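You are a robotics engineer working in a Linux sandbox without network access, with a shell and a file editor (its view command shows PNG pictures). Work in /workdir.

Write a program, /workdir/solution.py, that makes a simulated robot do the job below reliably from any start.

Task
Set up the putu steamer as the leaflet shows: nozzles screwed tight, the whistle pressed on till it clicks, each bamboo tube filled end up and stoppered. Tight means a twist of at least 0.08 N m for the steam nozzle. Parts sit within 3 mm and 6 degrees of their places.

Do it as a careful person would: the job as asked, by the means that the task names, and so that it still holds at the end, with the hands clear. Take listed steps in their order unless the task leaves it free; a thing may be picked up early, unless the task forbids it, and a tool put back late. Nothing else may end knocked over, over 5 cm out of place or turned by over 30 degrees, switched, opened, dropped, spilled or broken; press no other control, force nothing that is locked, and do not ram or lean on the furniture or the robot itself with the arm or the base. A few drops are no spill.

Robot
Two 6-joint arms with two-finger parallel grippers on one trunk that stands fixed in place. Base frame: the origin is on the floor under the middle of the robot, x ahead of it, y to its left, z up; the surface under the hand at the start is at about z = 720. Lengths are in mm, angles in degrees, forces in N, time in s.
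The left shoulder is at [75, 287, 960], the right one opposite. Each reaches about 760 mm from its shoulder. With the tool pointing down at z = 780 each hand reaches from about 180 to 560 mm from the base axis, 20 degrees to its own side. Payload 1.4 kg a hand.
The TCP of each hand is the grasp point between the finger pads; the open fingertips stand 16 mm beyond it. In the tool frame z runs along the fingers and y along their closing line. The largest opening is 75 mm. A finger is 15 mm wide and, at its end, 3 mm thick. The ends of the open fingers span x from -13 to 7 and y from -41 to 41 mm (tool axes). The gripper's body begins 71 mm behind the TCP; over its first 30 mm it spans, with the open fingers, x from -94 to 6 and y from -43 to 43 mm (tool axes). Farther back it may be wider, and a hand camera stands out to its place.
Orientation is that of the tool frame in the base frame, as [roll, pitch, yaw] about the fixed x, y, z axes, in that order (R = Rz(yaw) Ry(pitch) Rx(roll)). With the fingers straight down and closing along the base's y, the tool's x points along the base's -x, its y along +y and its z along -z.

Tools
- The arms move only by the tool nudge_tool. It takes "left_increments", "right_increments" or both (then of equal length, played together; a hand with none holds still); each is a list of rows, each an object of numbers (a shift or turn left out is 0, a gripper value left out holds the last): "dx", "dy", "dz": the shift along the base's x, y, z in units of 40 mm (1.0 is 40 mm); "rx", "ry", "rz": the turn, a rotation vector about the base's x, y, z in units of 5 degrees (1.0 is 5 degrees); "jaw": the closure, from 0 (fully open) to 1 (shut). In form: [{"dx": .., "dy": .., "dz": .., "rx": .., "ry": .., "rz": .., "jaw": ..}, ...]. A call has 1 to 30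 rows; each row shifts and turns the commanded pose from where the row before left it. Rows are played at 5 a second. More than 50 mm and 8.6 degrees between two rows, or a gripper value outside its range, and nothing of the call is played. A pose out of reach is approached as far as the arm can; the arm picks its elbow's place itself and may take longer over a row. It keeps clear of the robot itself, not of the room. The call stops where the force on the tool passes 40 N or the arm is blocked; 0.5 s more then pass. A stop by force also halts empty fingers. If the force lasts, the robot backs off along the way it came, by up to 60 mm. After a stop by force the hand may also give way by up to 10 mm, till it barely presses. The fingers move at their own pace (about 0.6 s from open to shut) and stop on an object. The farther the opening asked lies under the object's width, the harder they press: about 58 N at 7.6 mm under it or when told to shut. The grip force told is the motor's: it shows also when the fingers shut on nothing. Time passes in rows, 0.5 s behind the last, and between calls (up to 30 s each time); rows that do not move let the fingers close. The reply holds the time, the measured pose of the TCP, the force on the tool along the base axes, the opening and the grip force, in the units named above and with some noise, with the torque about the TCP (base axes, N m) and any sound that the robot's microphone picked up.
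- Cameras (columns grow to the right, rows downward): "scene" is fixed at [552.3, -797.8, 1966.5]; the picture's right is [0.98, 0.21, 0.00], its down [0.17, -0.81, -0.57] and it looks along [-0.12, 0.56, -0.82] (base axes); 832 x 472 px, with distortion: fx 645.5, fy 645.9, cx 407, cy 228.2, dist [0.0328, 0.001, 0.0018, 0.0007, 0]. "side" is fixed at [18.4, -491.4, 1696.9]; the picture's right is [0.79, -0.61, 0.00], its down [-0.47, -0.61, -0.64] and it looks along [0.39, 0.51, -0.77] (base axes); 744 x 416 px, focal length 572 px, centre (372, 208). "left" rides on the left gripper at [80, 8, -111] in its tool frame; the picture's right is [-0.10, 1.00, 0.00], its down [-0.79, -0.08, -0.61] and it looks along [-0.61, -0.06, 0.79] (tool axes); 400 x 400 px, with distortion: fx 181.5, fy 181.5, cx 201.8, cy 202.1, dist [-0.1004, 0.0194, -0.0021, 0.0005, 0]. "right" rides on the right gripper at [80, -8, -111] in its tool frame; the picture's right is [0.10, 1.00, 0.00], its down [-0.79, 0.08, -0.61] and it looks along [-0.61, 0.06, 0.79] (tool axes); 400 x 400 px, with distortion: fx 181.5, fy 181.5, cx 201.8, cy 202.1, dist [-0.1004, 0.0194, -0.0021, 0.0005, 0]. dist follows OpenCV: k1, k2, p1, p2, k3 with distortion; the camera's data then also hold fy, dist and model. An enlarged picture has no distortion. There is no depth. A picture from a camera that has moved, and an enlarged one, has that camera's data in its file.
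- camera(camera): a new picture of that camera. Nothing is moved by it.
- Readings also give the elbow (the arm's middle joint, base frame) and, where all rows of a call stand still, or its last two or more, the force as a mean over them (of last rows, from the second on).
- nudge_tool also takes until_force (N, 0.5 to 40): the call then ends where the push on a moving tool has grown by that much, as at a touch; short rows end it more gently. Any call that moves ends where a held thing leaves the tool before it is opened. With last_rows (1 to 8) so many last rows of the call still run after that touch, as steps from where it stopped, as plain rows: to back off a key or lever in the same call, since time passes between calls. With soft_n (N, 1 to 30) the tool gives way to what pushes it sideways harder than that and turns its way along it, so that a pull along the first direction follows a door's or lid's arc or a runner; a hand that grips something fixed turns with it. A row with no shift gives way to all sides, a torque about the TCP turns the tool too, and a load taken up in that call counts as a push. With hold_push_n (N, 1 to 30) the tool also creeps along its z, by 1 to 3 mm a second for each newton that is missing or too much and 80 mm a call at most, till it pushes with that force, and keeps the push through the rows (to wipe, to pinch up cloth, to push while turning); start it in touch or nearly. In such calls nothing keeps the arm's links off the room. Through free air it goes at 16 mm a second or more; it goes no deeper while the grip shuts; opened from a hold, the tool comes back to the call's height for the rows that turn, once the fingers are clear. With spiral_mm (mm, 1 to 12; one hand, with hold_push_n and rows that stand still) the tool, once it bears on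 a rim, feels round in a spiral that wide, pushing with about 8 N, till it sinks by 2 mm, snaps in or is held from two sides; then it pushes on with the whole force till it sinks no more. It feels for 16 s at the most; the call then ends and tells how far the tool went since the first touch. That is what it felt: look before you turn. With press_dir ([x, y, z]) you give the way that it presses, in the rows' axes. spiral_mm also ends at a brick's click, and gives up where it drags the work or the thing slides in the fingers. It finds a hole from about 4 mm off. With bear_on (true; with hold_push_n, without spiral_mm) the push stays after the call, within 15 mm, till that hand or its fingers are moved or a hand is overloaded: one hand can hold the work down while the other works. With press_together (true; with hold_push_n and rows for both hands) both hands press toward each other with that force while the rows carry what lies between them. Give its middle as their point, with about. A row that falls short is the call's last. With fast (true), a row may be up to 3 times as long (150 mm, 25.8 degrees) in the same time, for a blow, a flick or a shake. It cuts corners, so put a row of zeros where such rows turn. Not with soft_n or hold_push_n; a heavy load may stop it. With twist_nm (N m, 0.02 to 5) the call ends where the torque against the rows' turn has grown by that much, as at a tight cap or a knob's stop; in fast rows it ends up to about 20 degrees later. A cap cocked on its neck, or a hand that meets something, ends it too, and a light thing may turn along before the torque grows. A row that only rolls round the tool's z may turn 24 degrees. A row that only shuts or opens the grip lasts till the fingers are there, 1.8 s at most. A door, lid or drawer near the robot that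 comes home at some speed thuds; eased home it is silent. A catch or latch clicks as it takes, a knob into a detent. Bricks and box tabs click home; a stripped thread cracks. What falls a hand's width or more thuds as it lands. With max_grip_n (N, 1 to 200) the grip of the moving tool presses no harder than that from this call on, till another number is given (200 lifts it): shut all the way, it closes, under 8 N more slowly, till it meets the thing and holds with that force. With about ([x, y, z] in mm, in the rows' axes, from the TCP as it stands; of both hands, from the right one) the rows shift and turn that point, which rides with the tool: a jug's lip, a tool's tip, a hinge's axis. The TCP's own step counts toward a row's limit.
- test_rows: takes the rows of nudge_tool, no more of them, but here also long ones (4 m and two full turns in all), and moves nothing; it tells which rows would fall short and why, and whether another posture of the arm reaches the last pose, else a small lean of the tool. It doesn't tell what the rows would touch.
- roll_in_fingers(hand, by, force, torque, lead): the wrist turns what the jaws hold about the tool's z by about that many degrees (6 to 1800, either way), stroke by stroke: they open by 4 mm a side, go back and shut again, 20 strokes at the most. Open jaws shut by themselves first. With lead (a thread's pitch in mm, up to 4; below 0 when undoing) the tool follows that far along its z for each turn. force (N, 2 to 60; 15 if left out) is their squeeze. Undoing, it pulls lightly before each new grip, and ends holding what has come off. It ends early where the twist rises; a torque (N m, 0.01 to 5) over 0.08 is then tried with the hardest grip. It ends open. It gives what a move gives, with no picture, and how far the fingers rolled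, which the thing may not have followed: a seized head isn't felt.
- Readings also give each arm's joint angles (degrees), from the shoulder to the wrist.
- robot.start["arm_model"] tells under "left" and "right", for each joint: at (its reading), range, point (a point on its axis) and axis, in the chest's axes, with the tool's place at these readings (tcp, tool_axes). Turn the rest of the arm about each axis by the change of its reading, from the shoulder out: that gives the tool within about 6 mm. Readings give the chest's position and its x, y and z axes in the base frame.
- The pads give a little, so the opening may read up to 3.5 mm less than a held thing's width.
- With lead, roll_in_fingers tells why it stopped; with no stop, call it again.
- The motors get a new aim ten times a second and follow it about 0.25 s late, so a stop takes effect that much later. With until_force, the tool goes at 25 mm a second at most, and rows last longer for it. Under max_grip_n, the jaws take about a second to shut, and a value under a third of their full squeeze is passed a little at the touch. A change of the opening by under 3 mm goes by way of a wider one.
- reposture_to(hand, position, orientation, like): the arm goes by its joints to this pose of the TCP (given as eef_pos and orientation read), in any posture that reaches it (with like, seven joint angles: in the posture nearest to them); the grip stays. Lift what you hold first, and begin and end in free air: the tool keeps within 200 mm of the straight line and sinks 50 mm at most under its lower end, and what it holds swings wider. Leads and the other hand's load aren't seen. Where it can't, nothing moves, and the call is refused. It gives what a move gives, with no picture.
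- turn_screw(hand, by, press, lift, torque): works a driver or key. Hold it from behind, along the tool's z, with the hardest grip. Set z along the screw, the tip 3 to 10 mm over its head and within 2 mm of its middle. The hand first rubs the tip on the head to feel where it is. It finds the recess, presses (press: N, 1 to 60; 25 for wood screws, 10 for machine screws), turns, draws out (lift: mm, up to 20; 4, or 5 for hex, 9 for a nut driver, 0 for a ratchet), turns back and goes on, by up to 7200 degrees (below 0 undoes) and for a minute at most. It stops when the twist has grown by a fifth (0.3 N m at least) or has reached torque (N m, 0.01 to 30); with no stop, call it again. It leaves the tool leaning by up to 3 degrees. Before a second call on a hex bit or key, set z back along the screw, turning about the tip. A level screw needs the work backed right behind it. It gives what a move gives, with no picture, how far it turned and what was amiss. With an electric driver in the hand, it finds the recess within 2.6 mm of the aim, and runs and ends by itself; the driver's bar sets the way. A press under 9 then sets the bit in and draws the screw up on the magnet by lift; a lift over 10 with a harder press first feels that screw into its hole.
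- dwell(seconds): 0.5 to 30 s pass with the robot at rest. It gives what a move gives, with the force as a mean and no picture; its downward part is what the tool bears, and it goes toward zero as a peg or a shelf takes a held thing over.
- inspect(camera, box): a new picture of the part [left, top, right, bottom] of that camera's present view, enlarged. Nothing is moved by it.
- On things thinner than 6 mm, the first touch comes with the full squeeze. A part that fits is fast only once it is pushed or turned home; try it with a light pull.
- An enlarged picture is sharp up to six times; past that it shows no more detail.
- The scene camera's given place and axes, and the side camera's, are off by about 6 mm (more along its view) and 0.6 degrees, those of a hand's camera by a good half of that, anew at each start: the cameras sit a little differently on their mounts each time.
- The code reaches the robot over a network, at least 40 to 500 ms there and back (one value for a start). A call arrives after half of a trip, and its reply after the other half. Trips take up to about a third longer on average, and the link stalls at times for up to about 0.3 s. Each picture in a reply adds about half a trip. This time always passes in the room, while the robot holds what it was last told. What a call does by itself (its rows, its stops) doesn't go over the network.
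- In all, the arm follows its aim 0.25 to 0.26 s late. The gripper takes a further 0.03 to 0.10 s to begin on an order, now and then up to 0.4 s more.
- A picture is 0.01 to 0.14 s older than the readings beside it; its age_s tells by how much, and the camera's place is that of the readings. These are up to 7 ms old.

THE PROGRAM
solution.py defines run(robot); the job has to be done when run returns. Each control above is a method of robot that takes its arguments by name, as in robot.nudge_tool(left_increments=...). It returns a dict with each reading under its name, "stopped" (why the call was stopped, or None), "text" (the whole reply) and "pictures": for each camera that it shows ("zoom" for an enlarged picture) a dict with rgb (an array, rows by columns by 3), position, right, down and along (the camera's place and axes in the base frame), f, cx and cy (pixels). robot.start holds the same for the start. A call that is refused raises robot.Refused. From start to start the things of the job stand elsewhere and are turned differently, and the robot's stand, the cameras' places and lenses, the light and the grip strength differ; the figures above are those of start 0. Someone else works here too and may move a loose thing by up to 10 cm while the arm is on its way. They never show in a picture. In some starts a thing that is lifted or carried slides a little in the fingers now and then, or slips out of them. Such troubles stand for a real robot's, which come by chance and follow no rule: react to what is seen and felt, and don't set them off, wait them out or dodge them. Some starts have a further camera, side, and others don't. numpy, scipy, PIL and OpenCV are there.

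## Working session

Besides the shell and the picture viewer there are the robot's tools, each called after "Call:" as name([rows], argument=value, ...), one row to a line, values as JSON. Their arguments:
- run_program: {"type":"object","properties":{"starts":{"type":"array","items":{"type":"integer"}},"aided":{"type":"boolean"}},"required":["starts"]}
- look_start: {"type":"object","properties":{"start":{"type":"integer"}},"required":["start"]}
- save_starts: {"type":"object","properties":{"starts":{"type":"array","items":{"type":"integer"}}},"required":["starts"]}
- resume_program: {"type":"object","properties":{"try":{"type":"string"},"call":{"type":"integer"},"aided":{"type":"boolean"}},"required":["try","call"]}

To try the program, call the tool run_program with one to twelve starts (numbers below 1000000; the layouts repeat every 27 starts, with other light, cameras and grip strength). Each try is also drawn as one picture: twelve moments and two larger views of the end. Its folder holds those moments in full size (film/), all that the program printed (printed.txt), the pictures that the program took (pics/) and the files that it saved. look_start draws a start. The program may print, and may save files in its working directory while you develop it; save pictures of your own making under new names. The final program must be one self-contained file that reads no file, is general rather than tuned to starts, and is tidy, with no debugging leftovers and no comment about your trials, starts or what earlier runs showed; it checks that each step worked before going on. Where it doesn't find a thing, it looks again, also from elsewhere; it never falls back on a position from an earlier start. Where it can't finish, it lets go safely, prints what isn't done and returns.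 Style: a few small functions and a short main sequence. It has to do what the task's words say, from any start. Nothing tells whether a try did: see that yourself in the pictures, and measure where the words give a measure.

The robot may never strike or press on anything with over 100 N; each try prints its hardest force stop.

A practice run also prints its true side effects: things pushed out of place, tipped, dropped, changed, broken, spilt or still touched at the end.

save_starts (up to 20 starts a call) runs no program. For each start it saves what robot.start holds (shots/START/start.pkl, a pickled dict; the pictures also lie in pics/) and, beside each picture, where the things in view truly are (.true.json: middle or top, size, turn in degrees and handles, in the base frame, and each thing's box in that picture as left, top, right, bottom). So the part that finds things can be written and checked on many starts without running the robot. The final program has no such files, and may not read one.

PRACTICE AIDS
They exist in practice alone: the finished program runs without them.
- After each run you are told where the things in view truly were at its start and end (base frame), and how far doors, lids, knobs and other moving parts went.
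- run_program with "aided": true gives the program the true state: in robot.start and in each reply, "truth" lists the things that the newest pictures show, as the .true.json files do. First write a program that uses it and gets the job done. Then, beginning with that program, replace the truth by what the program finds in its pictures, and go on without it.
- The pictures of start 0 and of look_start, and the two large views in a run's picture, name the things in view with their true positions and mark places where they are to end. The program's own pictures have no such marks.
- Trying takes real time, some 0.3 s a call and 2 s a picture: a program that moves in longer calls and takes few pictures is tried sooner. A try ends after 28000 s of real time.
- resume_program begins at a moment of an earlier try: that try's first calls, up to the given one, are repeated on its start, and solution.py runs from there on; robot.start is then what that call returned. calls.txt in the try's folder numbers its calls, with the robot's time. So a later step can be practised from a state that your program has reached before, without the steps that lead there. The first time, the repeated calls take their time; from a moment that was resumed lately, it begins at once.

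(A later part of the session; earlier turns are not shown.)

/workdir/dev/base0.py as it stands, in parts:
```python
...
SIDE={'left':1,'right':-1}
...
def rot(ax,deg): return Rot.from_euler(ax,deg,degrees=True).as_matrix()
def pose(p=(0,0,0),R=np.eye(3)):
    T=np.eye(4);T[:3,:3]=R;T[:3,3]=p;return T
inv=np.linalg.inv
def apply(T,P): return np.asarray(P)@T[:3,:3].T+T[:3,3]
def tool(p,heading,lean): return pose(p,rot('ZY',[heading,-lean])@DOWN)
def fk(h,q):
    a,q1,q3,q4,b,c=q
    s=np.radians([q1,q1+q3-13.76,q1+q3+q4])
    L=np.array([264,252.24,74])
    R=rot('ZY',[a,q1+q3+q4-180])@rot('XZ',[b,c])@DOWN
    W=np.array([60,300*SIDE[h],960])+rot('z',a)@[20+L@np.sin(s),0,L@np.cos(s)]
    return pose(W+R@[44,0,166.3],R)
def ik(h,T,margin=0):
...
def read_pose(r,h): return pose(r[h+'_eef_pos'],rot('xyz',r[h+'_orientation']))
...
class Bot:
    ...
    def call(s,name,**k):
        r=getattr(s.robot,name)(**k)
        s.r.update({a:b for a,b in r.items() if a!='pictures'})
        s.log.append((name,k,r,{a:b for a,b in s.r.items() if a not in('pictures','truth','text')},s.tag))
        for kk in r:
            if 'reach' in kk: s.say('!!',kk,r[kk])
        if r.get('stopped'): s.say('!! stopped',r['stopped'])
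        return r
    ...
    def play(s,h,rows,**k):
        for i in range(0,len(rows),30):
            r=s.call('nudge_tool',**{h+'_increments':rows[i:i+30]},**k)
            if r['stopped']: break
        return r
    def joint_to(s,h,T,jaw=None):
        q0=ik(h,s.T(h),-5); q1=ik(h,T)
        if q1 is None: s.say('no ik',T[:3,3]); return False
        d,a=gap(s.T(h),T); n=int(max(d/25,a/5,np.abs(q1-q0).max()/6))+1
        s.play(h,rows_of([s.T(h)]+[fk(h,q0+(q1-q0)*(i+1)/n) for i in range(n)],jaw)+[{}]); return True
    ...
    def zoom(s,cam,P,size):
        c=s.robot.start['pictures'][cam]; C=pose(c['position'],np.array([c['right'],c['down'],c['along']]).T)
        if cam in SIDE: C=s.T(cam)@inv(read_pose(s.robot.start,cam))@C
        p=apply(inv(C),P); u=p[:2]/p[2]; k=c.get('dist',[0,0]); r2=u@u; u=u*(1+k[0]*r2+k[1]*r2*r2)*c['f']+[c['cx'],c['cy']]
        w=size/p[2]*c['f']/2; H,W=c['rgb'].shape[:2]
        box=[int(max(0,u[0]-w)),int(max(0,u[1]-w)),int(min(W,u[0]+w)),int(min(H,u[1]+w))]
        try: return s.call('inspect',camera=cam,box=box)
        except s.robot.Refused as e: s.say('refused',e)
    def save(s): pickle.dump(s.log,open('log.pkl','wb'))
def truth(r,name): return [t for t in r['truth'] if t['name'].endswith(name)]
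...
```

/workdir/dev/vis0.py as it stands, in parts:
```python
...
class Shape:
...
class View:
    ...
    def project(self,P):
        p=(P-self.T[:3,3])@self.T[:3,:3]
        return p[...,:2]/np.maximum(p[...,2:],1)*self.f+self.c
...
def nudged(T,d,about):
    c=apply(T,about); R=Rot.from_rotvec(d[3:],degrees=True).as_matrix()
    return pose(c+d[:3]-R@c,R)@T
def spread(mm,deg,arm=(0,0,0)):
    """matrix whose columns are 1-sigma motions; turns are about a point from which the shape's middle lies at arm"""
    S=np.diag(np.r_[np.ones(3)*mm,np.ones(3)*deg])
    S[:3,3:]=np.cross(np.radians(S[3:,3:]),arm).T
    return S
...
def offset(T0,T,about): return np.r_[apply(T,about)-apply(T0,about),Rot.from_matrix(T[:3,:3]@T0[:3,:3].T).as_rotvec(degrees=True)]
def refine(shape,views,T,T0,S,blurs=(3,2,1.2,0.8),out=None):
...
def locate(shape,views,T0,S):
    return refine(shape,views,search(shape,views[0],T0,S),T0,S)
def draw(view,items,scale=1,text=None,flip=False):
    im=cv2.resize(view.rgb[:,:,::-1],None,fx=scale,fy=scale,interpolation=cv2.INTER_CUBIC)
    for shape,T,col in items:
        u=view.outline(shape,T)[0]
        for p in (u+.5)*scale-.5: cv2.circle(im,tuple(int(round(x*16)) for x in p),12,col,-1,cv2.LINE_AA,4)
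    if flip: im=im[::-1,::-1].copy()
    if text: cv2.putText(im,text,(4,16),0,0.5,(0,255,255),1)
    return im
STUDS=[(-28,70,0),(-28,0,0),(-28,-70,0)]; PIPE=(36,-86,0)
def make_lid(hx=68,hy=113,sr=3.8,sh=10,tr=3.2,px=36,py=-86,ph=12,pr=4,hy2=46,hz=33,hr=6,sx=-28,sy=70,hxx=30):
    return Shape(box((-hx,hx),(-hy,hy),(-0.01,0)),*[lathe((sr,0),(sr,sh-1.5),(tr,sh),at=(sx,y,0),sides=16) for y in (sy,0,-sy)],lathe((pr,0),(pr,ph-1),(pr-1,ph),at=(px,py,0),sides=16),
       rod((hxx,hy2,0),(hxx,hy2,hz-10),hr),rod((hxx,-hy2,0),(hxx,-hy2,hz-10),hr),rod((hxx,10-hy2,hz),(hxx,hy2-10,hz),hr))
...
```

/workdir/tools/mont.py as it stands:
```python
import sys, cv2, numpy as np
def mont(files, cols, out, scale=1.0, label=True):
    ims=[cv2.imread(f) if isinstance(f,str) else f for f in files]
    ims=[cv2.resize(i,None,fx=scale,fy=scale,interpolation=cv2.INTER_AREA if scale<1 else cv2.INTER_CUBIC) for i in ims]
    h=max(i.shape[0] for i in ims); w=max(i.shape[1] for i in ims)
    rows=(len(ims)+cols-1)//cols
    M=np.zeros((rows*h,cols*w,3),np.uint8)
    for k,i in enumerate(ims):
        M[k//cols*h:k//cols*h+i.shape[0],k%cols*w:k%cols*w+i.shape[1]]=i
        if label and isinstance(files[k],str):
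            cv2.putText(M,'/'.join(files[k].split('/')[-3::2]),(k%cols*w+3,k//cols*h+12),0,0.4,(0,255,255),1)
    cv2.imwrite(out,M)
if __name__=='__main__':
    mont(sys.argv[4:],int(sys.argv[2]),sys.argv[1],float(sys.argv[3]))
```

View /workdir/v/a.png

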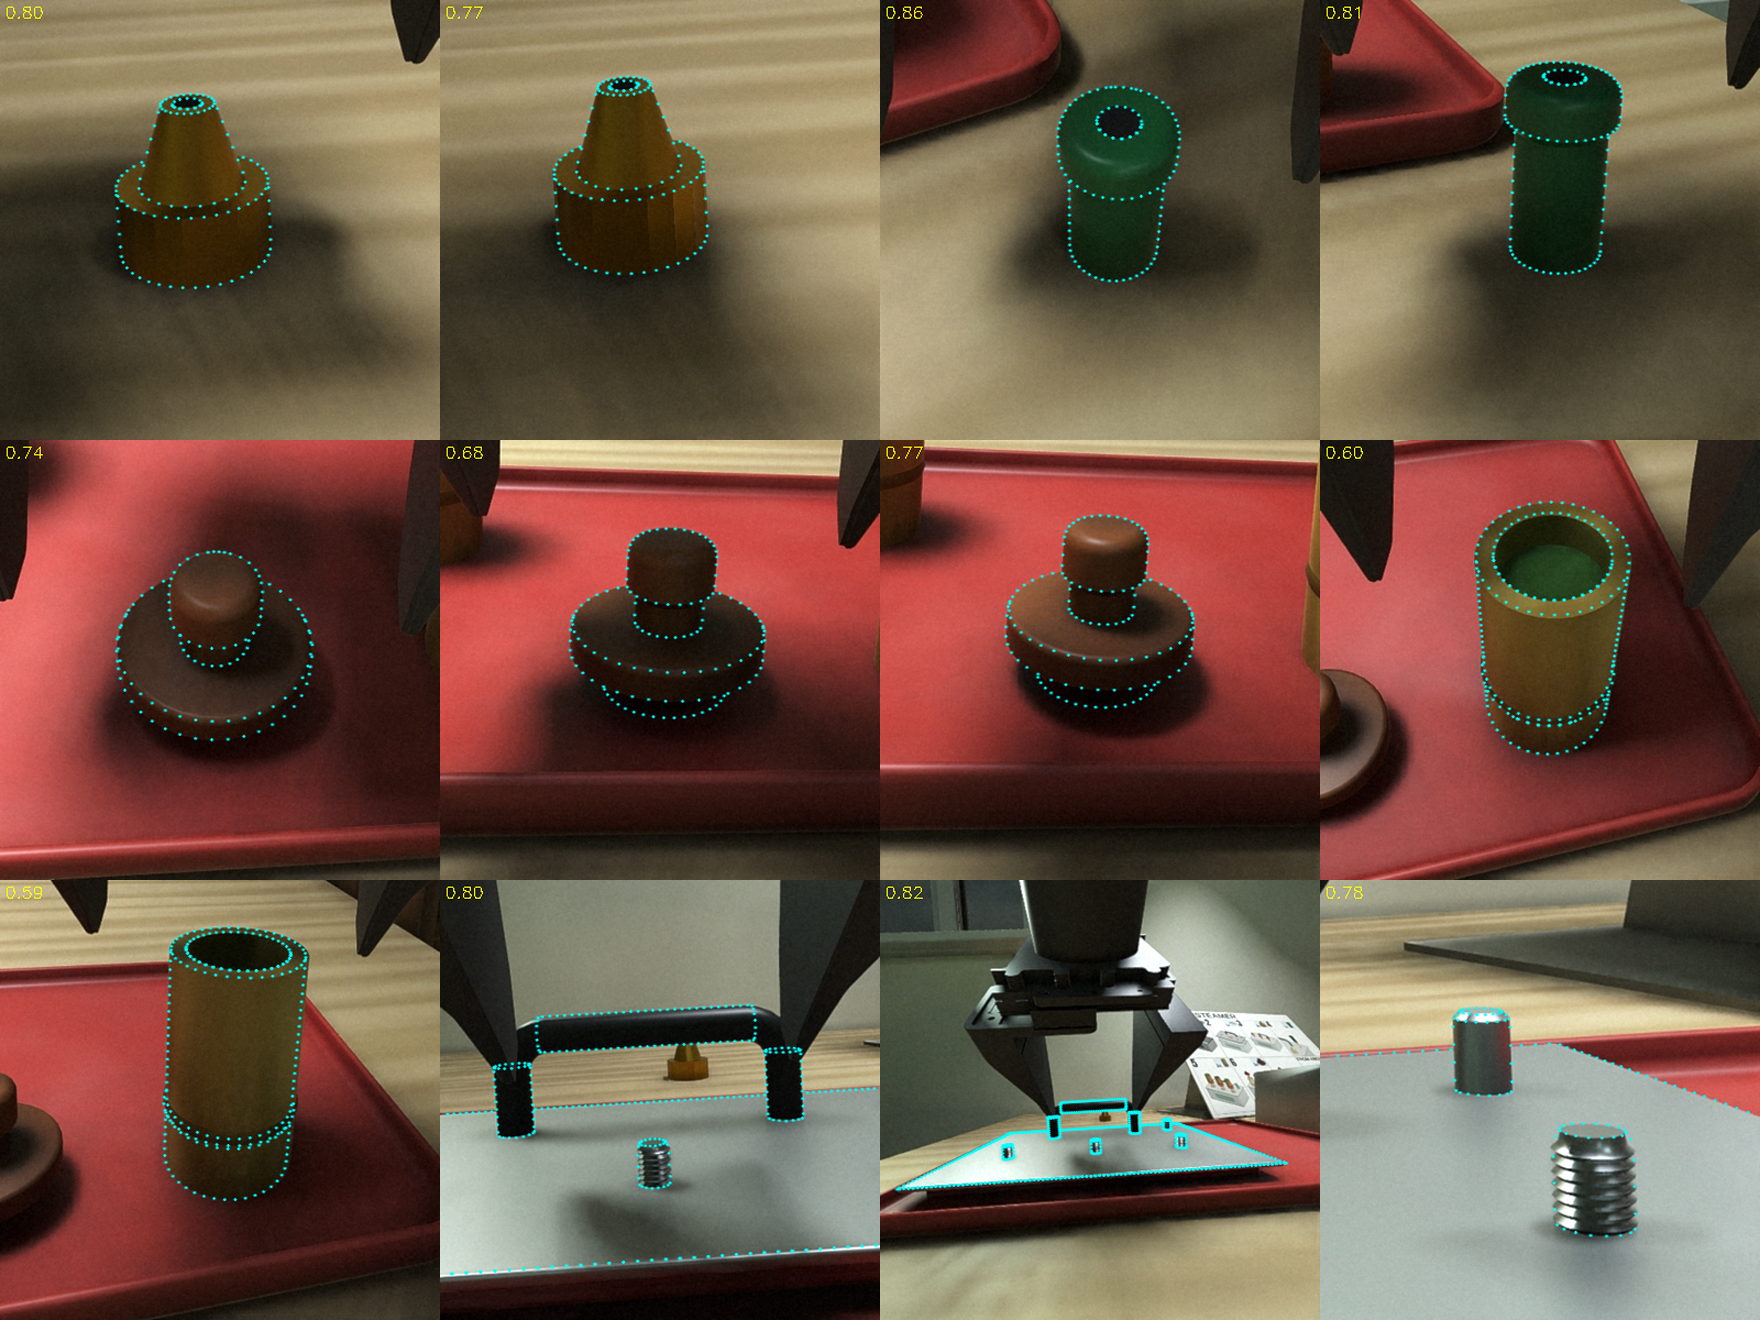

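```bash
cd /workdir && cat > tools/t2.py <<'EOF'
import sys; sys.path[:0]=['/workdir/dev','/workdir/tools']
from vis0 import *
import inspect
MK=dict(nozzle=make_nozzle,whistle=make_whistle,stopper=make_stopper,tube=make_tube,lid=make_lid)
K=dict(nozzle=0,whistle=0,stopper=2,tube=2,lid=0)
def data(tag,runs):
    out=[]; sh=MK[tag]()
    for run in runs:
        L=pickle.load(open(f'runs/{run}/log.pkl','rb'))
        for name,k,r,st,tg in L:
            if name=='inspect' and tg==tag:
                t=truth(L[0][2],tag)[K[tag]]; T0=pose([*t['centre'][:2],t['foot_top_z'][0]+(12 if tag=='lid' else 0)],rot('z',t['yaw']+90))
                v=View(r['pictures']['zoom']); T,q,C=locate(sh,[v],T0,spread(6,3)); out.append([v,T,q])
    return out
tag=sys.argv[1]
D=data(tag,['005_start8'])+(data(tag,['004_start8','004_start1'])[::5] if tag=='lid' else [])
D=[d for d in D if d[2]>0.5]
P={k:v.default for k,v in inspect.signature(MK[tag]).parameters.items()}
def score(P,keep=False):
    sh=MK[tag](**P); s=0
    for d in D:
        T,q,_=refine(sh,[d[0]],d[1],d[1],spread(10,5),blurs=(1.5,0.8)); s+=q
        if keep: d[1]=T
    return s/len(D)
fixed=dict(nozzle='H',whistle='H',stopper='R',tube='H',lid='hy')[tag]
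best=score(P)
for st in (0.5,0.25,0.1):
    for k in P:
        if k==fixed: continue
        for sg in (1,-1):
            moved=False
            while True:
                Q=dict(P);Q[k]=round(P[k]+sg*st,2); s=score(Q)
                if s>best+1e-3: P=Q;score(P,True);best=max(s,score(P));moved=True
                else: break
            if moved: break
print(tag,len(D),'%.3f'%best,P)
EOF
export OMP_NUM_THREADS=1 OPENBLAS_NUM_THREADS=1; (for t in nozzle whistle stopper tube; do python3 tools/t2.py $t; done) & python3 tools/t2.py lid; wait
```

```text
nozzle 2 0.825 {'r': 12.8, 'h': 12, 'r1': 9, 'r2': 4.4, 'H': 26, 'd': 1.5}
whistle 4 0.888 {'r': 8.9, 'h': 27.5, 'R': 10.9, 'H': 36, 'f': 3, 'd': 4}
stopper 4 0.767 {'r': 13, 'h': 7.9, 'R': 20, 'h2': 14, 'rn': 6.9, 'h3': 22, 'rk': 9, 'H': 32, 'f': 2.75}
lid 16 0.827 {'hx': 68, 'hy': 113, 'sr': 3.8, 'sh': 10, 'tr': 2.7, 'px': 36.25, 'py': -86.25, 'ph': 12, 'pr': 4, 'hy2': 45.25, 'hz': 32.0, 'hr': 5.5, 'sx': -27.75, 'sy': 70, 'hxx': 30.5}Traceback (most recent call last):
  File "/workdir/tools/t2.py", line 33, in <module>
    Q=dict(P);Q[k]=round(P[k]+sg*st,2); s=score(Q)
                                          ~~~~~^^^
  File "/workdir/tools/t2.py", line 20, in score
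    sh=MK[tag](**P); s=0
  File "/workdir/dev/vis0.py", line 151, in make_tube
    def make_tube(R=18,H=64,r=14,n0=16,n1=19,rn=18.7): return Shape(lathe((R,0),(R,H)),lathe((r,H),(r,H+.02)),lathe((R,n0),(rn,(n0+n1)/2),(R,n1)))
                                                              ~~~~~^^^^^^^^^^^^^^^^^^^^^^^^^^^^^^^^^^^^^^^^^^^^^^^^^^^^^^^^^^^^^^^^^^^^^^^^^^^^^^^
  File "/workdir/dev/vis0.py", line 18, in __init__
    hull=ConvexHull(cloud); eq=hull.equations
  File "scipy/spatial/_qhull.pyx", line 2492, in scipy.spatial._qhull.ConvexHull.__init__
  File "scipy/spatial/_qhull.pyx", line 356, in scipy.spatial._qhull._Qhull.__init__
scipy.spatial._qhull.QhullError: QH6154 Qhull precision error: Initial simplex is flat (facet 1 is coplanar with the interior point)

While executing:  | qhull i Qt
Options selected for Qhull 2020.2.r 2020/08/31:
  run-id 1321713749  incidence  Qtriangulate  _pre-merge  _zero-centrum
  _max-width 38  Error-roundoff 2.6e-14  _one-merge 1.8e-13
  _near-inside 9.2e-13  Visible-distance 5.3e-14  U-max-coplanar 5.3e-14
  Width-outside 1.1e-13  _wide-facet 3.2e-13  _maxoutside 2.1e-13

The input to qhull appears to be less than 3 dimensional, or a
computation has overflowed.

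Qhull could not construct a clearly convex simplex from points:
- p10(v4): 1.2e-15    19    17
- p30(v3): -3.5e-15   -19    17
- p0(v2):    19     0    17
- p20(v1):   -19 2.3e-15    17

The center point is coplanar with a facet, or a vertex is coplanar
with a neighboring facet.  The maximum round off error for
computing distances is 2.6e-14.  The center point, facets and distances
to the center point are as follows:

center point -8.882e-16 5.826e-16       17

facet p30 p0 p20 distance=    0
facet p10 p0 p20 distance=    0
facet p10 p30 p20 distance=    0
facet p10 p30 p0 distance=    0

These points either have a maximum or minimum x-coordinate, or
they maximize the determinant for k coordinates.  Trial points
are first selected from points that maximize a coordinate.

The min and max coordinates for each dimension are:
  0:    -19.03     19.03  difference= 38.06
  1:    -19.03     19.03  difference= 38.06
  2:        17        17  difference=    0

If the input should be full dimensional, you have several options that
may determine an initial simplex:
  - use 'QJ'  to joggle the input and make it full dimensional
  - use 'QbB' to scale the points to the unit cube
  - use 'QR0' to randomly rotate the input for different maximum points
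  - use 'Qs'  to search all points for the initial simplex
  - use 'En'  to specify a maximum roundoff error less than 2.6e-14.
  - trace execution with 'T3' to see the determinant for each point.

If the input is lower dimensional:
  - use 'QJ' to joggle the input and make it full dimensional
  - use 'Qbk:0Bk:0' to delete coordinate k from the input.  You should
    pick the coordinate with the least range.  The hull will have the
    correct topology.
  - determine the flat containing the points, rotate the points
    into a coordinate plane, and delete the other coordinates.
  - add one or more points to make the input full dimensional.
```

```bash
cd /workdir && sed -i 's/def make_lid(hx=68,hy=113,sr=3.8,sh=10,tr=3.2,px=36,py=-86,ph=12,pr=4,hy2=46,hz=33,hr=6,/def make_lid(hx=68,hy=113,sr=3.8,sh=10,tr=2.9,px=36,py=-86,ph=12,pr=4,hy2=45,hz=32,hr=5.5,/' dev/vis0.py && cat > tools/t3.py <<'EOF'
import sys; sys.path[:0]=['/workdir/dev','/workdir/tools']
from vis0 import *
sh=make_lid(); ALL={}
for run in ['004_start0','004_start1','004_start8']:
    L=pickle.load(open(f'runs/{run}/log.pkl','rb')); D=[]
    for name,k,r,st,tg in L:
        if name=='inspect' and tg=='lid':
            t=truth(L[0][2],'lid')[0]; T0=pose([*t['centre'][:2],737],rot('z',t['yaw']+90))
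            v=View(r['pictures']['zoom']); H=read_pose(st,'left')
            T,q,C=max((locate(sh,[v],T0,spread(6,3,T0[:3,3]-H[:3,3])) for _ in range(3)),key=lambda x:x[1])
            E=T0@inv(T); j=ik('left',H,-5)
            o=offset(H,E@H,[0,0,0])
            if run!='004_start1': print('%.2f'%q,j.round(0),o,'tool',H[:3,:3].T@o[:3],H[:3,:3].T@o[3:])
            D.append((j,H,E@H,q))
    print(); ALL[run]=D
pickle.dump(ALL,open('v/err.pkl','wb'))
EOF
python3 tools/t3.py
```

```text
0.87 [19. 51. 65. 55.  0.  0.] [ 8.51  4.58 -4.79 -2.21 -1.81  2.97] tool [-8.58  1.51  6.36] [ 2.13 -0.98 -3.38]
0.86 [19. 41. 83. 36.  0. -0.] [ 9.33  4.73 -3.18 -2.53 -1.88  2.64] tool [-8.68  1.46  6.49] [ 1.94 -0.96 -3.49]
0.81 [18. 34. 99. 11.  0.  0.] [ 9.44  5.67  0.63 -2.96 -2.    1.98] tool [-9.17  2.42  5.63] [ 1.68 -0.96 -3.59]
0.76 [ 18.  32. 106.  -3.   0.   0.] [ 9.56  5.5   3.41 -3.27 -2.29  1.12] tool [-10.02   2.36   5.23] [ 1.9  -1.2  -3.48]
0.82 [13. 37. 93. 14. 21. 27.] [ 8.14 10.77  1.74 -2.69 -3.24  1.62] tool [-11.35   1.45   7.39] [ 2.14 -0.27 -3.96]
0.85 [17. 50. 65. 56. 18. 60.] [ 4.67 10.94 -3.71 -1.69 -2.7   2.63] tool [-9.66 -2.42  7.49] [ 1.89  1.14 -3.49]
0.79 [14. 34. 99. 13. 21. 29.] [ 8.02 10.7   0.31 -2.66 -3.16  1.77] tool [-10.54   1.08   8.16] [ 2.08 -0.12 -3.98]
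0.77 [ 17.  32. 105.  -3.   0.  -0.] [10.3   3.22  3.33 -3.26 -2.18  0.95] tool [-9.99 -0.02  5.27] [ 1.98 -1.09 -3.34]
0.77 [ 22.  37.  93.  14. -22. -28.] [ 8.98 -2.6   3.98 -3.24 -1.48  1.64] tool [-9.67 -0.56  3.06] [ 1.08 -2.14 -3.1 ]
0.82 [ 21.  45.  73.  52. -18. -60.] [ 4.67 -3.74 -1.99 -2.45 -1.47  2.94] tool [-4.9   0.21  3.95] [-0.18 -2.73 -3.05]
0.80 [ 14.  46.  73.  61.   0. -84.] [-0.64 -4.28 -8.37 -1.95 -1.72  3.39] tool [-3.85 -2.03  8.35] [-0.94 -2.42 -3.39]
0.72 [  5.  56.  65.  68.  29. -73.] [ -2.56   1.84 -13.3   -1.81  -2.7    3.14] tool [-4.4  -1.74 12.83] [-0.13 -2.61 -3.69]
0.87 [19. 41. 83. 36. -0. -1.] [ 9.66  3.61 -3.24 -2.59 -1.86  2.46] tool [-8.67  0.32  6.45] [ 2.07 -0.92 -3.33]
0.86 [19. 37. 73. 49.  0.  1.] [ 7.62  4.72 -2.92 -2.31 -2.33  2.66] tool [-7.21  1.94  5.76] [ 1.85 -1.44 -3.51]
0.87 [19. 41. 83. 36. -0.  0.] [10.25  2.97 -2.18 -2.55 -2.01  2.41] tool [-9.25 -0.59  5.72] [ 2.05 -1.05 -3.32]
0.85 [22. 44. 79. 37.  0. -0.] [ 9.87  4.89 -2.85 -2.58 -2.11  2.53] tool [-9.32  0.8   6.47] [ 2.11 -0.98 -3.47]
0.86 [19. 41. 83. 36. -0. -0.] [ 9.45  4.05 -3.33 -2.59 -1.91  2.57] tool [-8.55  0.77  6.56] [ 2.03 -0.97 -3.45]
0.86 [16. 39. 86. 35. -0.  0.] [ 9.35  3.61 -2.82 -2.56 -1.78  2.57] tool [-8.44  0.97  6.02] [ 1.9  -1.03 -3.41]
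0.86 [19. 40. 84. 35. -0. -0.] [ 9.91  4.21 -2.48 -2.55 -1.96  2.53] tool [-9.17  0.75  6.12] [ 1.96 -1.03 -3.45]
0.86 [18. 48. 72. 40. -0. -0.] [ 9.13  5.06 -2.22 -2.62 -1.99  2.66] tool [-8.83  2.04  5.63] [ 1.98 -1.1  -3.57]
0.86 [19. 41. 83. 36. -0.  0.] [ 9.83  2.43 -3.3  -2.58 -1.88  2.38] tool [-8.44 -0.87  6.43] [ 2.1  -0.95 -3.25]
0.79 [24. 31. 99. 39. -0.  0.] [10.99  3.01 -4.6  -1.77 -1.64  2.82] tool [-10.24  -1.77   6.56] [ 1.74 -0.77 -3.18]
0.68 [19. 20. 99. 61.  0.  0.] [ 9.87  3.06 -3.21 -1.35 -0.82  3.37] tool [-10.32  -0.34   3.26] [ 1.53 -0.33 -3.37]
0.83 [26. 45. 73. 62. -0. 83.] [ 0.87 10.12 -5.35 -1.37 -1.98  3.09] tool [-9.31 -4.1   5.32] [ 1.44  1.93 -3.08]


0.84 [ 6. 43. 79. 48.  0.  0.] [-3.31 -3.02  1.39  0.48  0.43  2.38] tool [ 3.36 -2.61 -1.98] [-0.92  0.37 -2.25]
0.87 [ 7. 34. 96. 30. -0. -0.] [-2.66 -4.15 -0.11  0.06  0.96  2.34] tool [ 2.94 -3.84 -0.96] [-0.96  0.95 -2.14]
0.84 [  6.  28. 109.   8.  -0.  -0.] [-2.63 -3.47 -1.11 -0.63  0.89  2.49] tool [ 3.07 -3.19 -0.78] [-0.98  0.95 -2.35]
0.82 [  6.  27. 115.  -7.   0.   0.] [-2.54 -3.18 -1.92 -1.05  0.74  2.43] tool [ 3.38 -2.89 -0.66] [-1.03  0.85 -2.41]
0.81 [  1.  31. 104.  10.  22.  28.] [-1.11 -2.83  0.4  -0.49 -0.81  2.21] tool [ 1.68 -1.65 -1.96] [-0.78 -0.38 -2.24]
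0.83 [ 4. 41. 79. 50. 18. 60.] [ 1.62 -4.66  1.63  0.89 -0.65  1.98] tool [ 2.8  -3.35 -2.82] [-0.48 -1.05 -1.95]
0.80 [  1.  28. 109.   9.  21.  29.] [-0.77 -3.19 -0.33 -0.34 -0.62  2.29] tool [ 2.17 -2.11 -1.31] [-0.94 -0.32 -2.18]
0.82 [  6.  27. 115.  -6.   1.   0.] [-2.4  -5.33 -2.32 -1.06  0.77  2.23] tool [ 3.72 -5.06 -0.46] [-0.88  0.89 -2.26]
0.79 [ 11.  31. 104.  10. -22. -28.] [-4.34 -3.94 -1.7  -0.64  1.5   2.37] tool [ 2.88 -5.38 -0.27] [-0.63  1.11 -2.58]
0.86 [  8.  37.  87.  46. -18. -60.] [-6.07  1.36  0.64  0.91  1.66  2.55] tool [ 4.19 -4.08 -2.22] [-0.16  1.7  -2.68]
0.79 [  1.  38.  87.  56.   0. -84.] [-4.22  3.75  3.3   1.53  0.75  2.33] tool [ 4.24 -3.74 -3.29] [ 0.56  1.61 -2.34]
0.70 [-10.  47.  81.  61.  29. -72.] [-1.11  2.88  6.78  1.3  -1.    1.89] tool [ 5.97 -0.8  -4.38] [-0.03  1.18 -2.2 ]
0.87 [ 7. 34. 95. 32. -0. -0.] [-2.74 -4.35  0.32  0.17  0.93  2.26] tool [ 2.91 -4.03 -1.35] [-1.    0.9  -2.05]
0.86 [ 7. 29. 87. 44. -0.  0.] [-4.11 -2.49 -0.2  -0.28  0.35  2.43] tool [ 4.17 -1.99 -1.33] [-0.63  0.37 -2.36]
0.87 [ 6. 33. 95. 32.  0.  0.] [-2.48 -2.57  0.73  0.01  0.84  2.51] tool [ 2.35 -2.28 -1.62] [-0.95  0.84 -2.33]
0.87 [11. 35. 94. 31. -0. -0.] [-2.39 -4.1   0.25 -0.14  0.72  2.42] tool [ 2.82 -3.6  -1.28] [-0.81  0.74 -2.28]
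0.87 [ 6. 34. 96. 31. -0.  0.] [-2.56 -3.64  0.21  0.1   0.99  2.4 ] tool [ 2.71 -3.33 -1.2 ] [-1.01  0.96 -2.18]
0.85 [ 2. 33. 96. 31. -0.  0.] [-2.88 -3.43  0.08  0.28  0.92  2.43] tool [ 2.82 -3.29 -1.1 ] [-1.14  0.9  -2.17]
0.87 [ 7. 34. 96. 31. -0. -0.] [-2.89 -3.35  0.85  0.02  0.79  2.39] tool [ 2.76 -3.01 -1.91] [-0.93  0.78 -2.21]
0.84 [ 6. 40. 85. 35.  0. -0.] [-3.78 -2.5   1.23 -0.17  0.43  2.45] tool [ 3.33 -2.09 -2.55] [-0.73  0.45 -2.34]
0.86 [ 6. 34. 96. 31.  0. -0.] [-2.9  -4.48  0.26  0.05  0.9   2.25] tool [ 3.09 -4.14 -1.38] [-0.9   0.9  -2.07]
0.75 [  8.  23. 112.  35.   0.   0.] [-1.44 -2.41  1.38  0.05  0.62  1.88] tool [ 1.5  -2.17 -1.67] [-0.48  0.61 -1.83]
0.73 [ -0.  15. 107.  59.  -0.   0.] [0.55 0.93 2.49 0.83 0.81 2.1 ] tool [-0.54  0.93 -2.5 ] [-0.82  0.81 -2.1 ]
0.83 [13. 38. 85. 57.  0. 84.] [ 3.06 -2.47  0.79  1.33  0.24  2.05] tool [ 2.78 -2.77 -0.82] [-0.1  -1.33 -2.06]
```

```bash
cd /workdir && cat > tools/t4.py <<'EOF'
import sys; sys.path[:0]=['/workdir/dev','/workdir/tools']
from vis0 import *
from scipy.optimize import least_squares
ALL=pickle.load(open('v/err.pkl','rb'))
for run,D in ALL.items():
    D=[d for d in D]; Q=np.array([d[0] for d in D])
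    sg=np.zeros_like(Q)
    for i in range(1,len(Q)): sg[i]=np.clip(sg[i-1]+(Q[i]-Q[i-1])/0.3,-1,1)
    sg[0]=np.sign(Q[0]-[-30,10,88,80,0,30])
    for label,sig in [('off',dict(play=0,flex=0,scale=0,base=0)),('play',dict(play=.3,flex=0,scale=0,base=0)),('play+flex',dict(play=.3,flex=1,scale=0,base=0)),('all',dict(play=.3,flex=1,scale=0.02,base=1))]:
        S=np.r_[[1,1,1,2,2,3],[3,3,3,.4,.4,.4],[.4,.4,1,1e-3+sig['base'],1e-3+sig['base'],.4],[sig['play']]*6,[sig['flex']]*6,[sig['scale']]*6]
        def f(z):
            x=z*S; out=[]
            for (j,H,Ht,q),s in zip(D,sg):
                a=np.radians([j[1],j[1]+j[2]-13.76,j[1]+j[2]+j[3]]); b=np.radians(j[4])
                t4=np.sin(a[2])*(.4+.6*np.cos(b)); t3=np.sin(a[1])+.3*t4; t2=np.sin(a[0])+.6*t3; t5=np.cos(a[2])*np.sin(b)
                P=fk('left',j+x[:6]+x[18:24]*s+x[24:30]*[0,t2,t3,t4,t5,0]+x[30:36]*(j-Q.mean(0)))@nudged(np.eye(4),x[6:12],[80,8,-111])
                P=nudged(np.eye(4),x[12:18],[*D[0][1][:2,3],737])@P
                out.append(offset(P,Ht,[0,0,0])/[.4,.4,.4,.1,.1,.1])
            return np.r_[np.ravel(out),z]
        r=least_squares(f,np.zeros(36),loss='soft_l1',f_scale=2); e=r.fun[:-36].reshape(-1,6)*[.4,.4,.4,.1,.1,.1]
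        print(run,label,'rms',e.std(0),'max',abs(e).max(0))
        if label in('play+flex','all'): print((r.x*S).reshape(6,6)*np.array([1,1,1,1,1,100])[:,None])
EOF
python3 tools/t4.py
```

```text
004_start0 off rms [1.   0.9  1.02 0.12 0.27 0.15] max [2.73 1.78 4.63 0.23 0.89 0.33]
004_start0 play rms [0.82 0.54 1.02 0.11 0.28 0.12] max [2.35 1.36 4.78 0.24 0.95 0.27]
004_start0 play+flex rms [0.75 0.53 0.82 0.1  0.31 0.12] max [2.18 1.34 3.77 0.19 1.16 0.26]
[[ 1.12 -1.55  0.05 -0.93 -2.11  3.05]
 [-6.82 -0.38  8.35 -0.06 -0.17 -0.05]
 [-0.86 -0.1  -0.77 -0.   -0.   -0.8 ]
 [-0.1  -0.04 -0.02 -0.07  0.04 -0.08]
 [ 0.    0.67  0.61 -0.09  0.04  0.  ]
 [ 0.    0.    0.    0.    0.    0.  ]]
004_start0 all rms [0.55 0.6  0.72 0.09 0.34 0.1 ] max [1.73 1.62 3.29 0.21 1.33 0.2 ]
[[ 0.91 -0.51 -0.71 -0.35 -1.7   2.87]
 [-7.03 -0.6   7.58  0.   -0.18 -0.03]
 [-0.15  0.02  0.05 -0.24 -0.63 -0.52]
 [-0.1  -0.05 -0.   -0.06  0.03 -0.07]
 [-0.    0.31  0.62  0.15  0.12 -0.  ]
 [-0.67  0.76 -0.15 -0.02 -0.11  0.07]]
004_start1 off rms [1.2  0.85 0.52 0.12 0.22 0.17] max [4.29 1.71 0.98 0.33 0.64 0.33]
004_start1 play rms [1.02 0.63 0.46 0.12 0.21 0.11] max [3.75 1.66 1.04 0.29 0.77 0.24]
004_start1 play+flex rms [1.03 0.65 0.38 0.08 0.24 0.1 ] max [3.91 1.67 0.75 0.18 0.8  0.26]
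[[ 0.83 -1.84  0.53 -3.33 -1.47  1.14]
 [-3.68 -1.48 -1.4   0.37  0.11  0.03]
 [-8.84 -0.01  0.09 -0.   -0.   -0.62]
 [-0.11 -0.06 -0.06 -0.09  0.01 -0.06]
 [-0.    0.66  0.61  0.01  0.5   0.  ]
 [ 0.    0.    0.    0.    0.    0.  ]]
004_start1 all rms [0.63 0.7  0.51 0.09 0.28 0.11] max [1.82 1.62 1.68 0.29 0.77 0.27]
[[ 0.9  -0.38  0.77 -2.18 -1.41  1.1 ]
 [-4.08 -1.64 -3.    0.33  0.07  0.03]
 [-0.89  0.02  0.98  0.03 -1.12 -0.68]
 [-0.1  -0.04  0.02 -0.02 -0.   -0.05]
 [-0.   -0.64  0.87 -1.32  0.79 -0.  ]
 [-0.12  1.1  -2.37 -2.74  0.03  0.  ]]
004_start8 off rms [0.95 1.07 0.39 0.19 0.21 0.16] max [3.86 2.7  0.78 0.52 0.34 0.48]
004_start8 play rms [0.87 0.85 0.29 0.19 0.16 0.12] max [3.08 2.21 0.66 0.5  0.34 0.32]
004_start8 play+flex rms [0.75 0.85 0.29 0.17 0.18 0.11] max [2.93 2.41 0.6  0.48 0.42 0.32]
[[-0.46  0.33 -1.3   0.74  1.48  2.6 ]
 [ 2.3  -0.86 -0.5   0.41  0.12 -0.  ]
 [ 0.14 -0.01  0.88 -0.    0.    0.08]
 [-0.1  -0.06 -0.03 -0.07  0.02 -0.08]
 [-0.   -0.07  0.77  0.36  0.21  0.  ]
 [ 0.    0.    0.    0.    0.    0.  ]]
004_start8 all rms [0.58 0.73 0.26 0.16 0.19 0.12] max [1.76 1.7  0.59 0.46 0.47 0.33]
[[-0.64  0.6  -0.75  0.52  1.8   2.49]
 [ 2.19 -0.9  -1.43  0.43  0.08 -0.  ]
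 [-0.01 -0.05  0.16 -0.34  0.08  0.26]
 [-0.07 -0.06 -0.01 -0.05  0.03 -0.06]
 [ 0.   -0.31  0.3   0.56  0.44 -0.  ]
 [-1.35 -0.44 -0.79 -0.04  0.13 -0.01]]
```

```bash
cd /workdir && cat > solution.py <<'EOF'
import sys; sys.path.insert(0,'/workdir/dev')
from base0 import *
def run(robot):
    b=Bot(robot)
    try:
        b.tag='own'
        for h in SIDE:
            b.joint_to(h,tool([360,330*SIDE[h],880],0,-10))
            for jaw in (0,0.5,1,0):
                b.play(h,[dict(jaw=jaw)]); b.call('inspect',camera=h,box=[120,150,280,310]); b.call('inspect',camera=h,box=[40,80,360,400])
        b.tag='shape'
        b.joint_to('right',tool([340,-70,900],80,40))
        for hd,ln,jaw in [(0,0,1),(-45,0,0.6),(-90,0,0.6),(-90,0,0),(-90,30,0.6),(-135,0,0.6),(-20,0,0)]:
            if b.joint_to('left',tool([345,80,800],hd,ln),jaw=jaw):
                b.play('left',[{}]*3)
                b.zoom('right',apply(b.T('left'),[-20,0,-30]),170)
                b.zoom('right',apply(b.T('left'),[0,0,-90]),380)
                b.zoom('side',apply(b.T('left'),[-10,0,-110]),330)
    finally: b.save()
EOF
```

```text
(no output)
```

Call:
run_program(starts=[1], aided=true)

```text
start 1: the program ran to its end; ended at 73 s after 62 calls; force stops 0; side effects: none; picture: runs/006_start1/film.png
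truly, at the start (base frame, mm): putu boiler middle [521.0, -2.0, 760.0], turned -88.0 degrees; boiler lid middle [508.0, 357.0, 750.0], turned -88.0 degrees; bamboo tube middle [520.0, -212.0, 756.0], turned -88.0 degrees; wooden stopper middle [440.0, -214.0, 740.0], turned -88.0 degrees; bamboo tube middle [523.0, -289.0, 756.0], turned -88.0 degrees; wooden stopper middle [443.0, -292.0, 740.0], turned -88.0 degrees; bamboo tube middle [525.0, -367.0, 756.0], turned -88.0 degrees; wooden stopper middle [552.0, -447.0, 740.0], turned 2.0 degrees; steam nozzle middle [552.0, 175.0, 737.0], turned 5.0 degrees; steam nozzle middle [318.0, 206.0, 733.0], turned -49.0 degrees; steam nozzle middle [410.0, -25.0, 733.0], turned 105.0 degrees; steam whistle middle [457.0, -443.0, 742.0], turned -71.0 degrees; red bamboo tray middle [490.0, -323.0, 726.0], turned -88.0 degrees; red putu tray middle [510.0, 312.0, 726.0], turned -88.0 degrees
truly, at the end (base frame, mm): putu boiler middle [521.0, -2.0, 760.0], turned -88.0 degrees; boiler lid middle [508.0, 357.0, 750.0], turned -88.0 degrees; bamboo tube middle [520.0, -212.0, 756.0], turned -88.0 degrees; wooden stopper middle [440.0, -214.0, 740.0], turned -88.0 degrees; bamboo tube middle [523.0, -289.0, 756.0], turned -88.0 degrees; wooden stopper middle [443.0, -292.0, 740.0], turned -88.0 degrees; bamboo tube middle [525.0, -367.0, 756.0], turned -88.0 degrees; wooden stopper middle [552.0, -447.0, 740.0], turned 2.0 degrees; steam nozzle middle [552.0, 175.0, 737.0], turned 5.0 degrees; steam nozzle middle [318.0, 206.0, 733.0], turned -49.0 degrees; steam nozzle middle [410.0, -25.0, 733.0], turned 105.0 degrees; steam whistle middle [457.0, -443.0, 742.0], turned -71.0 degrees; red putu tray middle [510.0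, 312.0, 726.0], turned -88.0 degrees; red bamboo tray middle [490.0, -323.0, 726.0], turned -88.0 degrees; steamer leaflet middle [763.0, 23.0, 853.0], turned -94.0 degrees
```

```bash
cd /workdir && cat > tools/t5.py <<'EOF'
import sys; sys.path[:0]=['/workdir/dev','/workdir/tools']
from vis0 import *
from mont import mont
L=pickle.load(open('runs/006_start1/log.pkl','rb'))
S=[(k,r,st) for name,k,r,st,tg in L if name=='inspect' and tg=='shape']
def ortho(i,axes,fixed,lo,hi,sc):
    k,r,st=S[i]; v=View(r['pictures']['zoom']); H=read_pose(st,'left')
    a,b=np.meshgrid(np.arange(lo[0],hi[0],1/sc),np.arange(lo[1],hi[1],1/sc))
    P=np.zeros(a.shape+(3,))+fixed; P[...,axes[0]]=a; P[...,axes[1]]=b
    im=cv2.remap(np.uint8(255*(v.rgb[:,:,::-1]/255)**0.55),np.float32(v.project(apply(H,P))),None,cv2.INTER_CUBIC)
    g=10 if sc>2 else 20
    for x in range(lo[0],hi[0],g):
        for y in range(lo[1],hi[1],g): cv2.circle(im,(int((x-lo[0])*sc),int((y-lo[1])*sc)),3 if x==y==0 else 1,(0,0,255) if x%(5*g)==0 or y%(5*g)==0 else (255,255,0),-1)
    return im
mont([ortho(0,(0,2),0,(-110,-100),(40,50),4),ortho(6,(1,2),0,(-70,-100),(80,50),4),ortho(18,(0,2),37,(-110,-100),(40,50),4),ortho(2,(0,2),0,(-160,-300),(160,40),1.8),ortho(1,(0,2),0,(-160,-300),(160,40),1.8),ortho(10,(1,2),-44,(-160,-300),(160,40),1.8)],3,'v/a.png')
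EOF
python3 tools/t5.py
```

```text
(no output)
```

View /workdir/v/a.png

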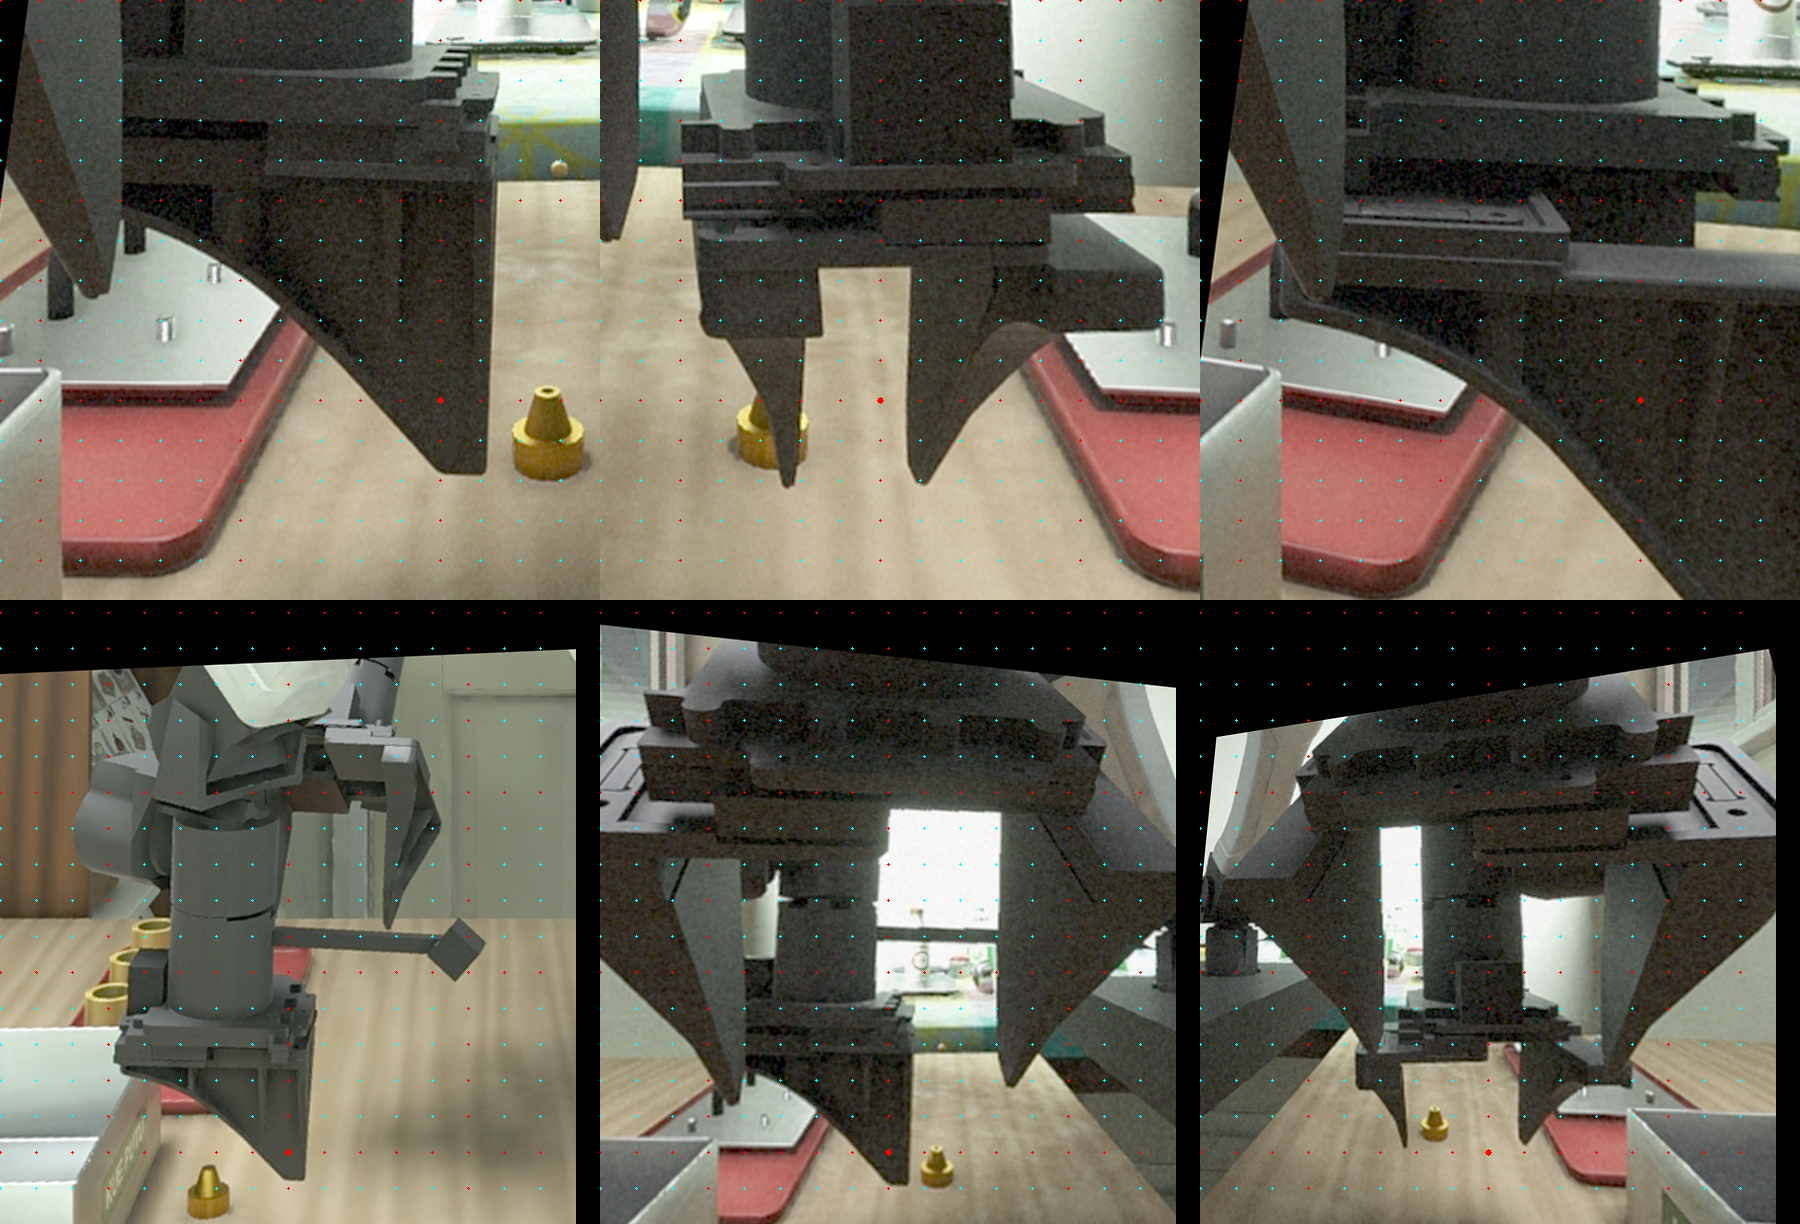

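```bash
cd /workdir && cat >> dev/vis0.py <<'EOF'
def finger_pieces(w,t0=2.2,z1=-3,t1=6.5,t2=30,xb=-3.5,x1=7.6,x2=9.5,sl=0.93,y0=0):
    out=[]
    for s in (1,-1):
        sec=lambda z,xf,xk,t,tb:[(xf,s*(w/2+y0),z),(xf,s*(w/2+t),z),(xk,s*(w/2+y0),z),(xk,s*(w/2+tb),z)]
        a,b,c=sec(16,7,xb,t0,t0),sec(z1,x1,xb-sl*(16-z1),t1,t1),sec(-30,x2,xb-sl*46,t2*.7,t2*.7)
        out+=[np.array(a+b),np.array(b+c)]
    return out
EOF
cat > tools/t6.py <<'EOF'
import sys; sys.path[:0]=['/workdir/dev','/workdir/tools']
from vis0 import *
from mont import mont
import inspect
def fingers(w,**k):
    s=Shape(*finger_pieces(w,**k),step=1.5); s.sharp[:]=False
    keep=(abs(s.tangents[:,2])>1e-6)|(s.points[:,2]>15)
    for a in ('points','tangents','n1','n2','sharp','piece'): setattr(s,a,getattr(s,a)[keep])
    s.middle=np.zeros(3)
    return s
D=[]
for run in ['006_start1','004_start0','004_start1','004_start8']:
    L=pickle.load(open(f'runs/{run}/log.pkl','rb'))
    for name,k,r,st,tg in L:
        if name=='inspect' and tg in('own','fingers') and k['box'][0]>100:
            h=k['camera']; w=st[h+'_width']
            if w<5: continue
            v=View(r['pictures']['zoom'],inv(read_pose(st,h)))
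            T,q,C=locate(fingers(w),[v],np.eye(4),spread(5,0.01)); D.append([v,T,w,run,h])
P={k:v.default for k,v in inspect.signature(finger_pieces).parameters.items() if k!='w'}
def score(P,keep=False):
    s=0
    for d in D:
        T,q,_=refine(fingers(d[2],**P),[d[0]],d[1],np.eye(4),spread(10,0.3),blurs=(2,1)); s+=q
        if keep: d[1]=T
    return s/len(D)
best=score(P)
for st in (1,0.5,0.2):
    for k in P:
        if k=='y0': continue
        for sg in (1,-1):
            moved=False
            while True:
                Q=dict(P);Q[k]=round(P[k]+sg*st*(0.05 if k=='sl' else 1),2); s=score(Q)
                if s>best+1e-3: P=Q;score(P,True);best=max(s,score(P));moved=True
                else: break
            if moved: break
print(best,P)
ims=[]
for v,T,w,run,h in D:
    print(run,h,w,offset(np.eye(4),inv(T),[0,0,0])); v.rgb=np.uint8(255*(v.rgb/255)**.6); ims.append(draw(v,[(fingers(w,**P),T,(255,255,0))],1.5))
mont([ims[0],ims[1],ims[6]],3,'v/a.png')
EOF
OMP_NUM_THREADS=1 python3 tools/t6.py
```

```text
0.6761026408043688 {'t0': 3.2, 'z1': -11.0, 't1': 7.2, 't2': 27.5, 'xb': -4.2, 'x1': 7.4, 'x2': 9.5, 'sl': 0.7, 'y0': 0}
006_start1 left 75.0 [-1.37 -2.53  0.89  0.04 -0.02 -0.05]
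006_start1 left 38.0 [-2.18 -2.57  3.24  0.08  0.04 -0.06]
006_start1 left 75.0 [-0.98 -2.77  0.44  0.04 -0.02 -0.05]
006_start1 right 75.0 [ 3.73 -4.45 -3.58  0.18 -0.01 -0.15]
006_start1 right 38.0 [ 3.48 -4.3  -1.    0.02  0.01 -0.04]
006_start1 right 74.8 [ 4.41 -4.18 -3.45  0.2  -0.01 -0.17]
004_start0 left 75.0 [-1.1   2.2   1.88 -0.16 -0.07  0.16]
004_start0 right 75.0 [ 2.83  2.39  0.38  0.12 -0.01 -0.1 ]
004_start1 left 75.0 [-1.27 -2.5   0.92  0.09 -0.04 -0.07]
004_start1 right 75.0 [ 6.84 -4.45 -0.11  0.07  0.01 -0.05]
004_start8 left 75.0 [ 4.52 -1.85  0.69  0.12 -0.02 -0.1 ]
004_start8 right 75.0 [ 5.02 -1.31 -0.25  0.06 -0.02 -0.05]
```

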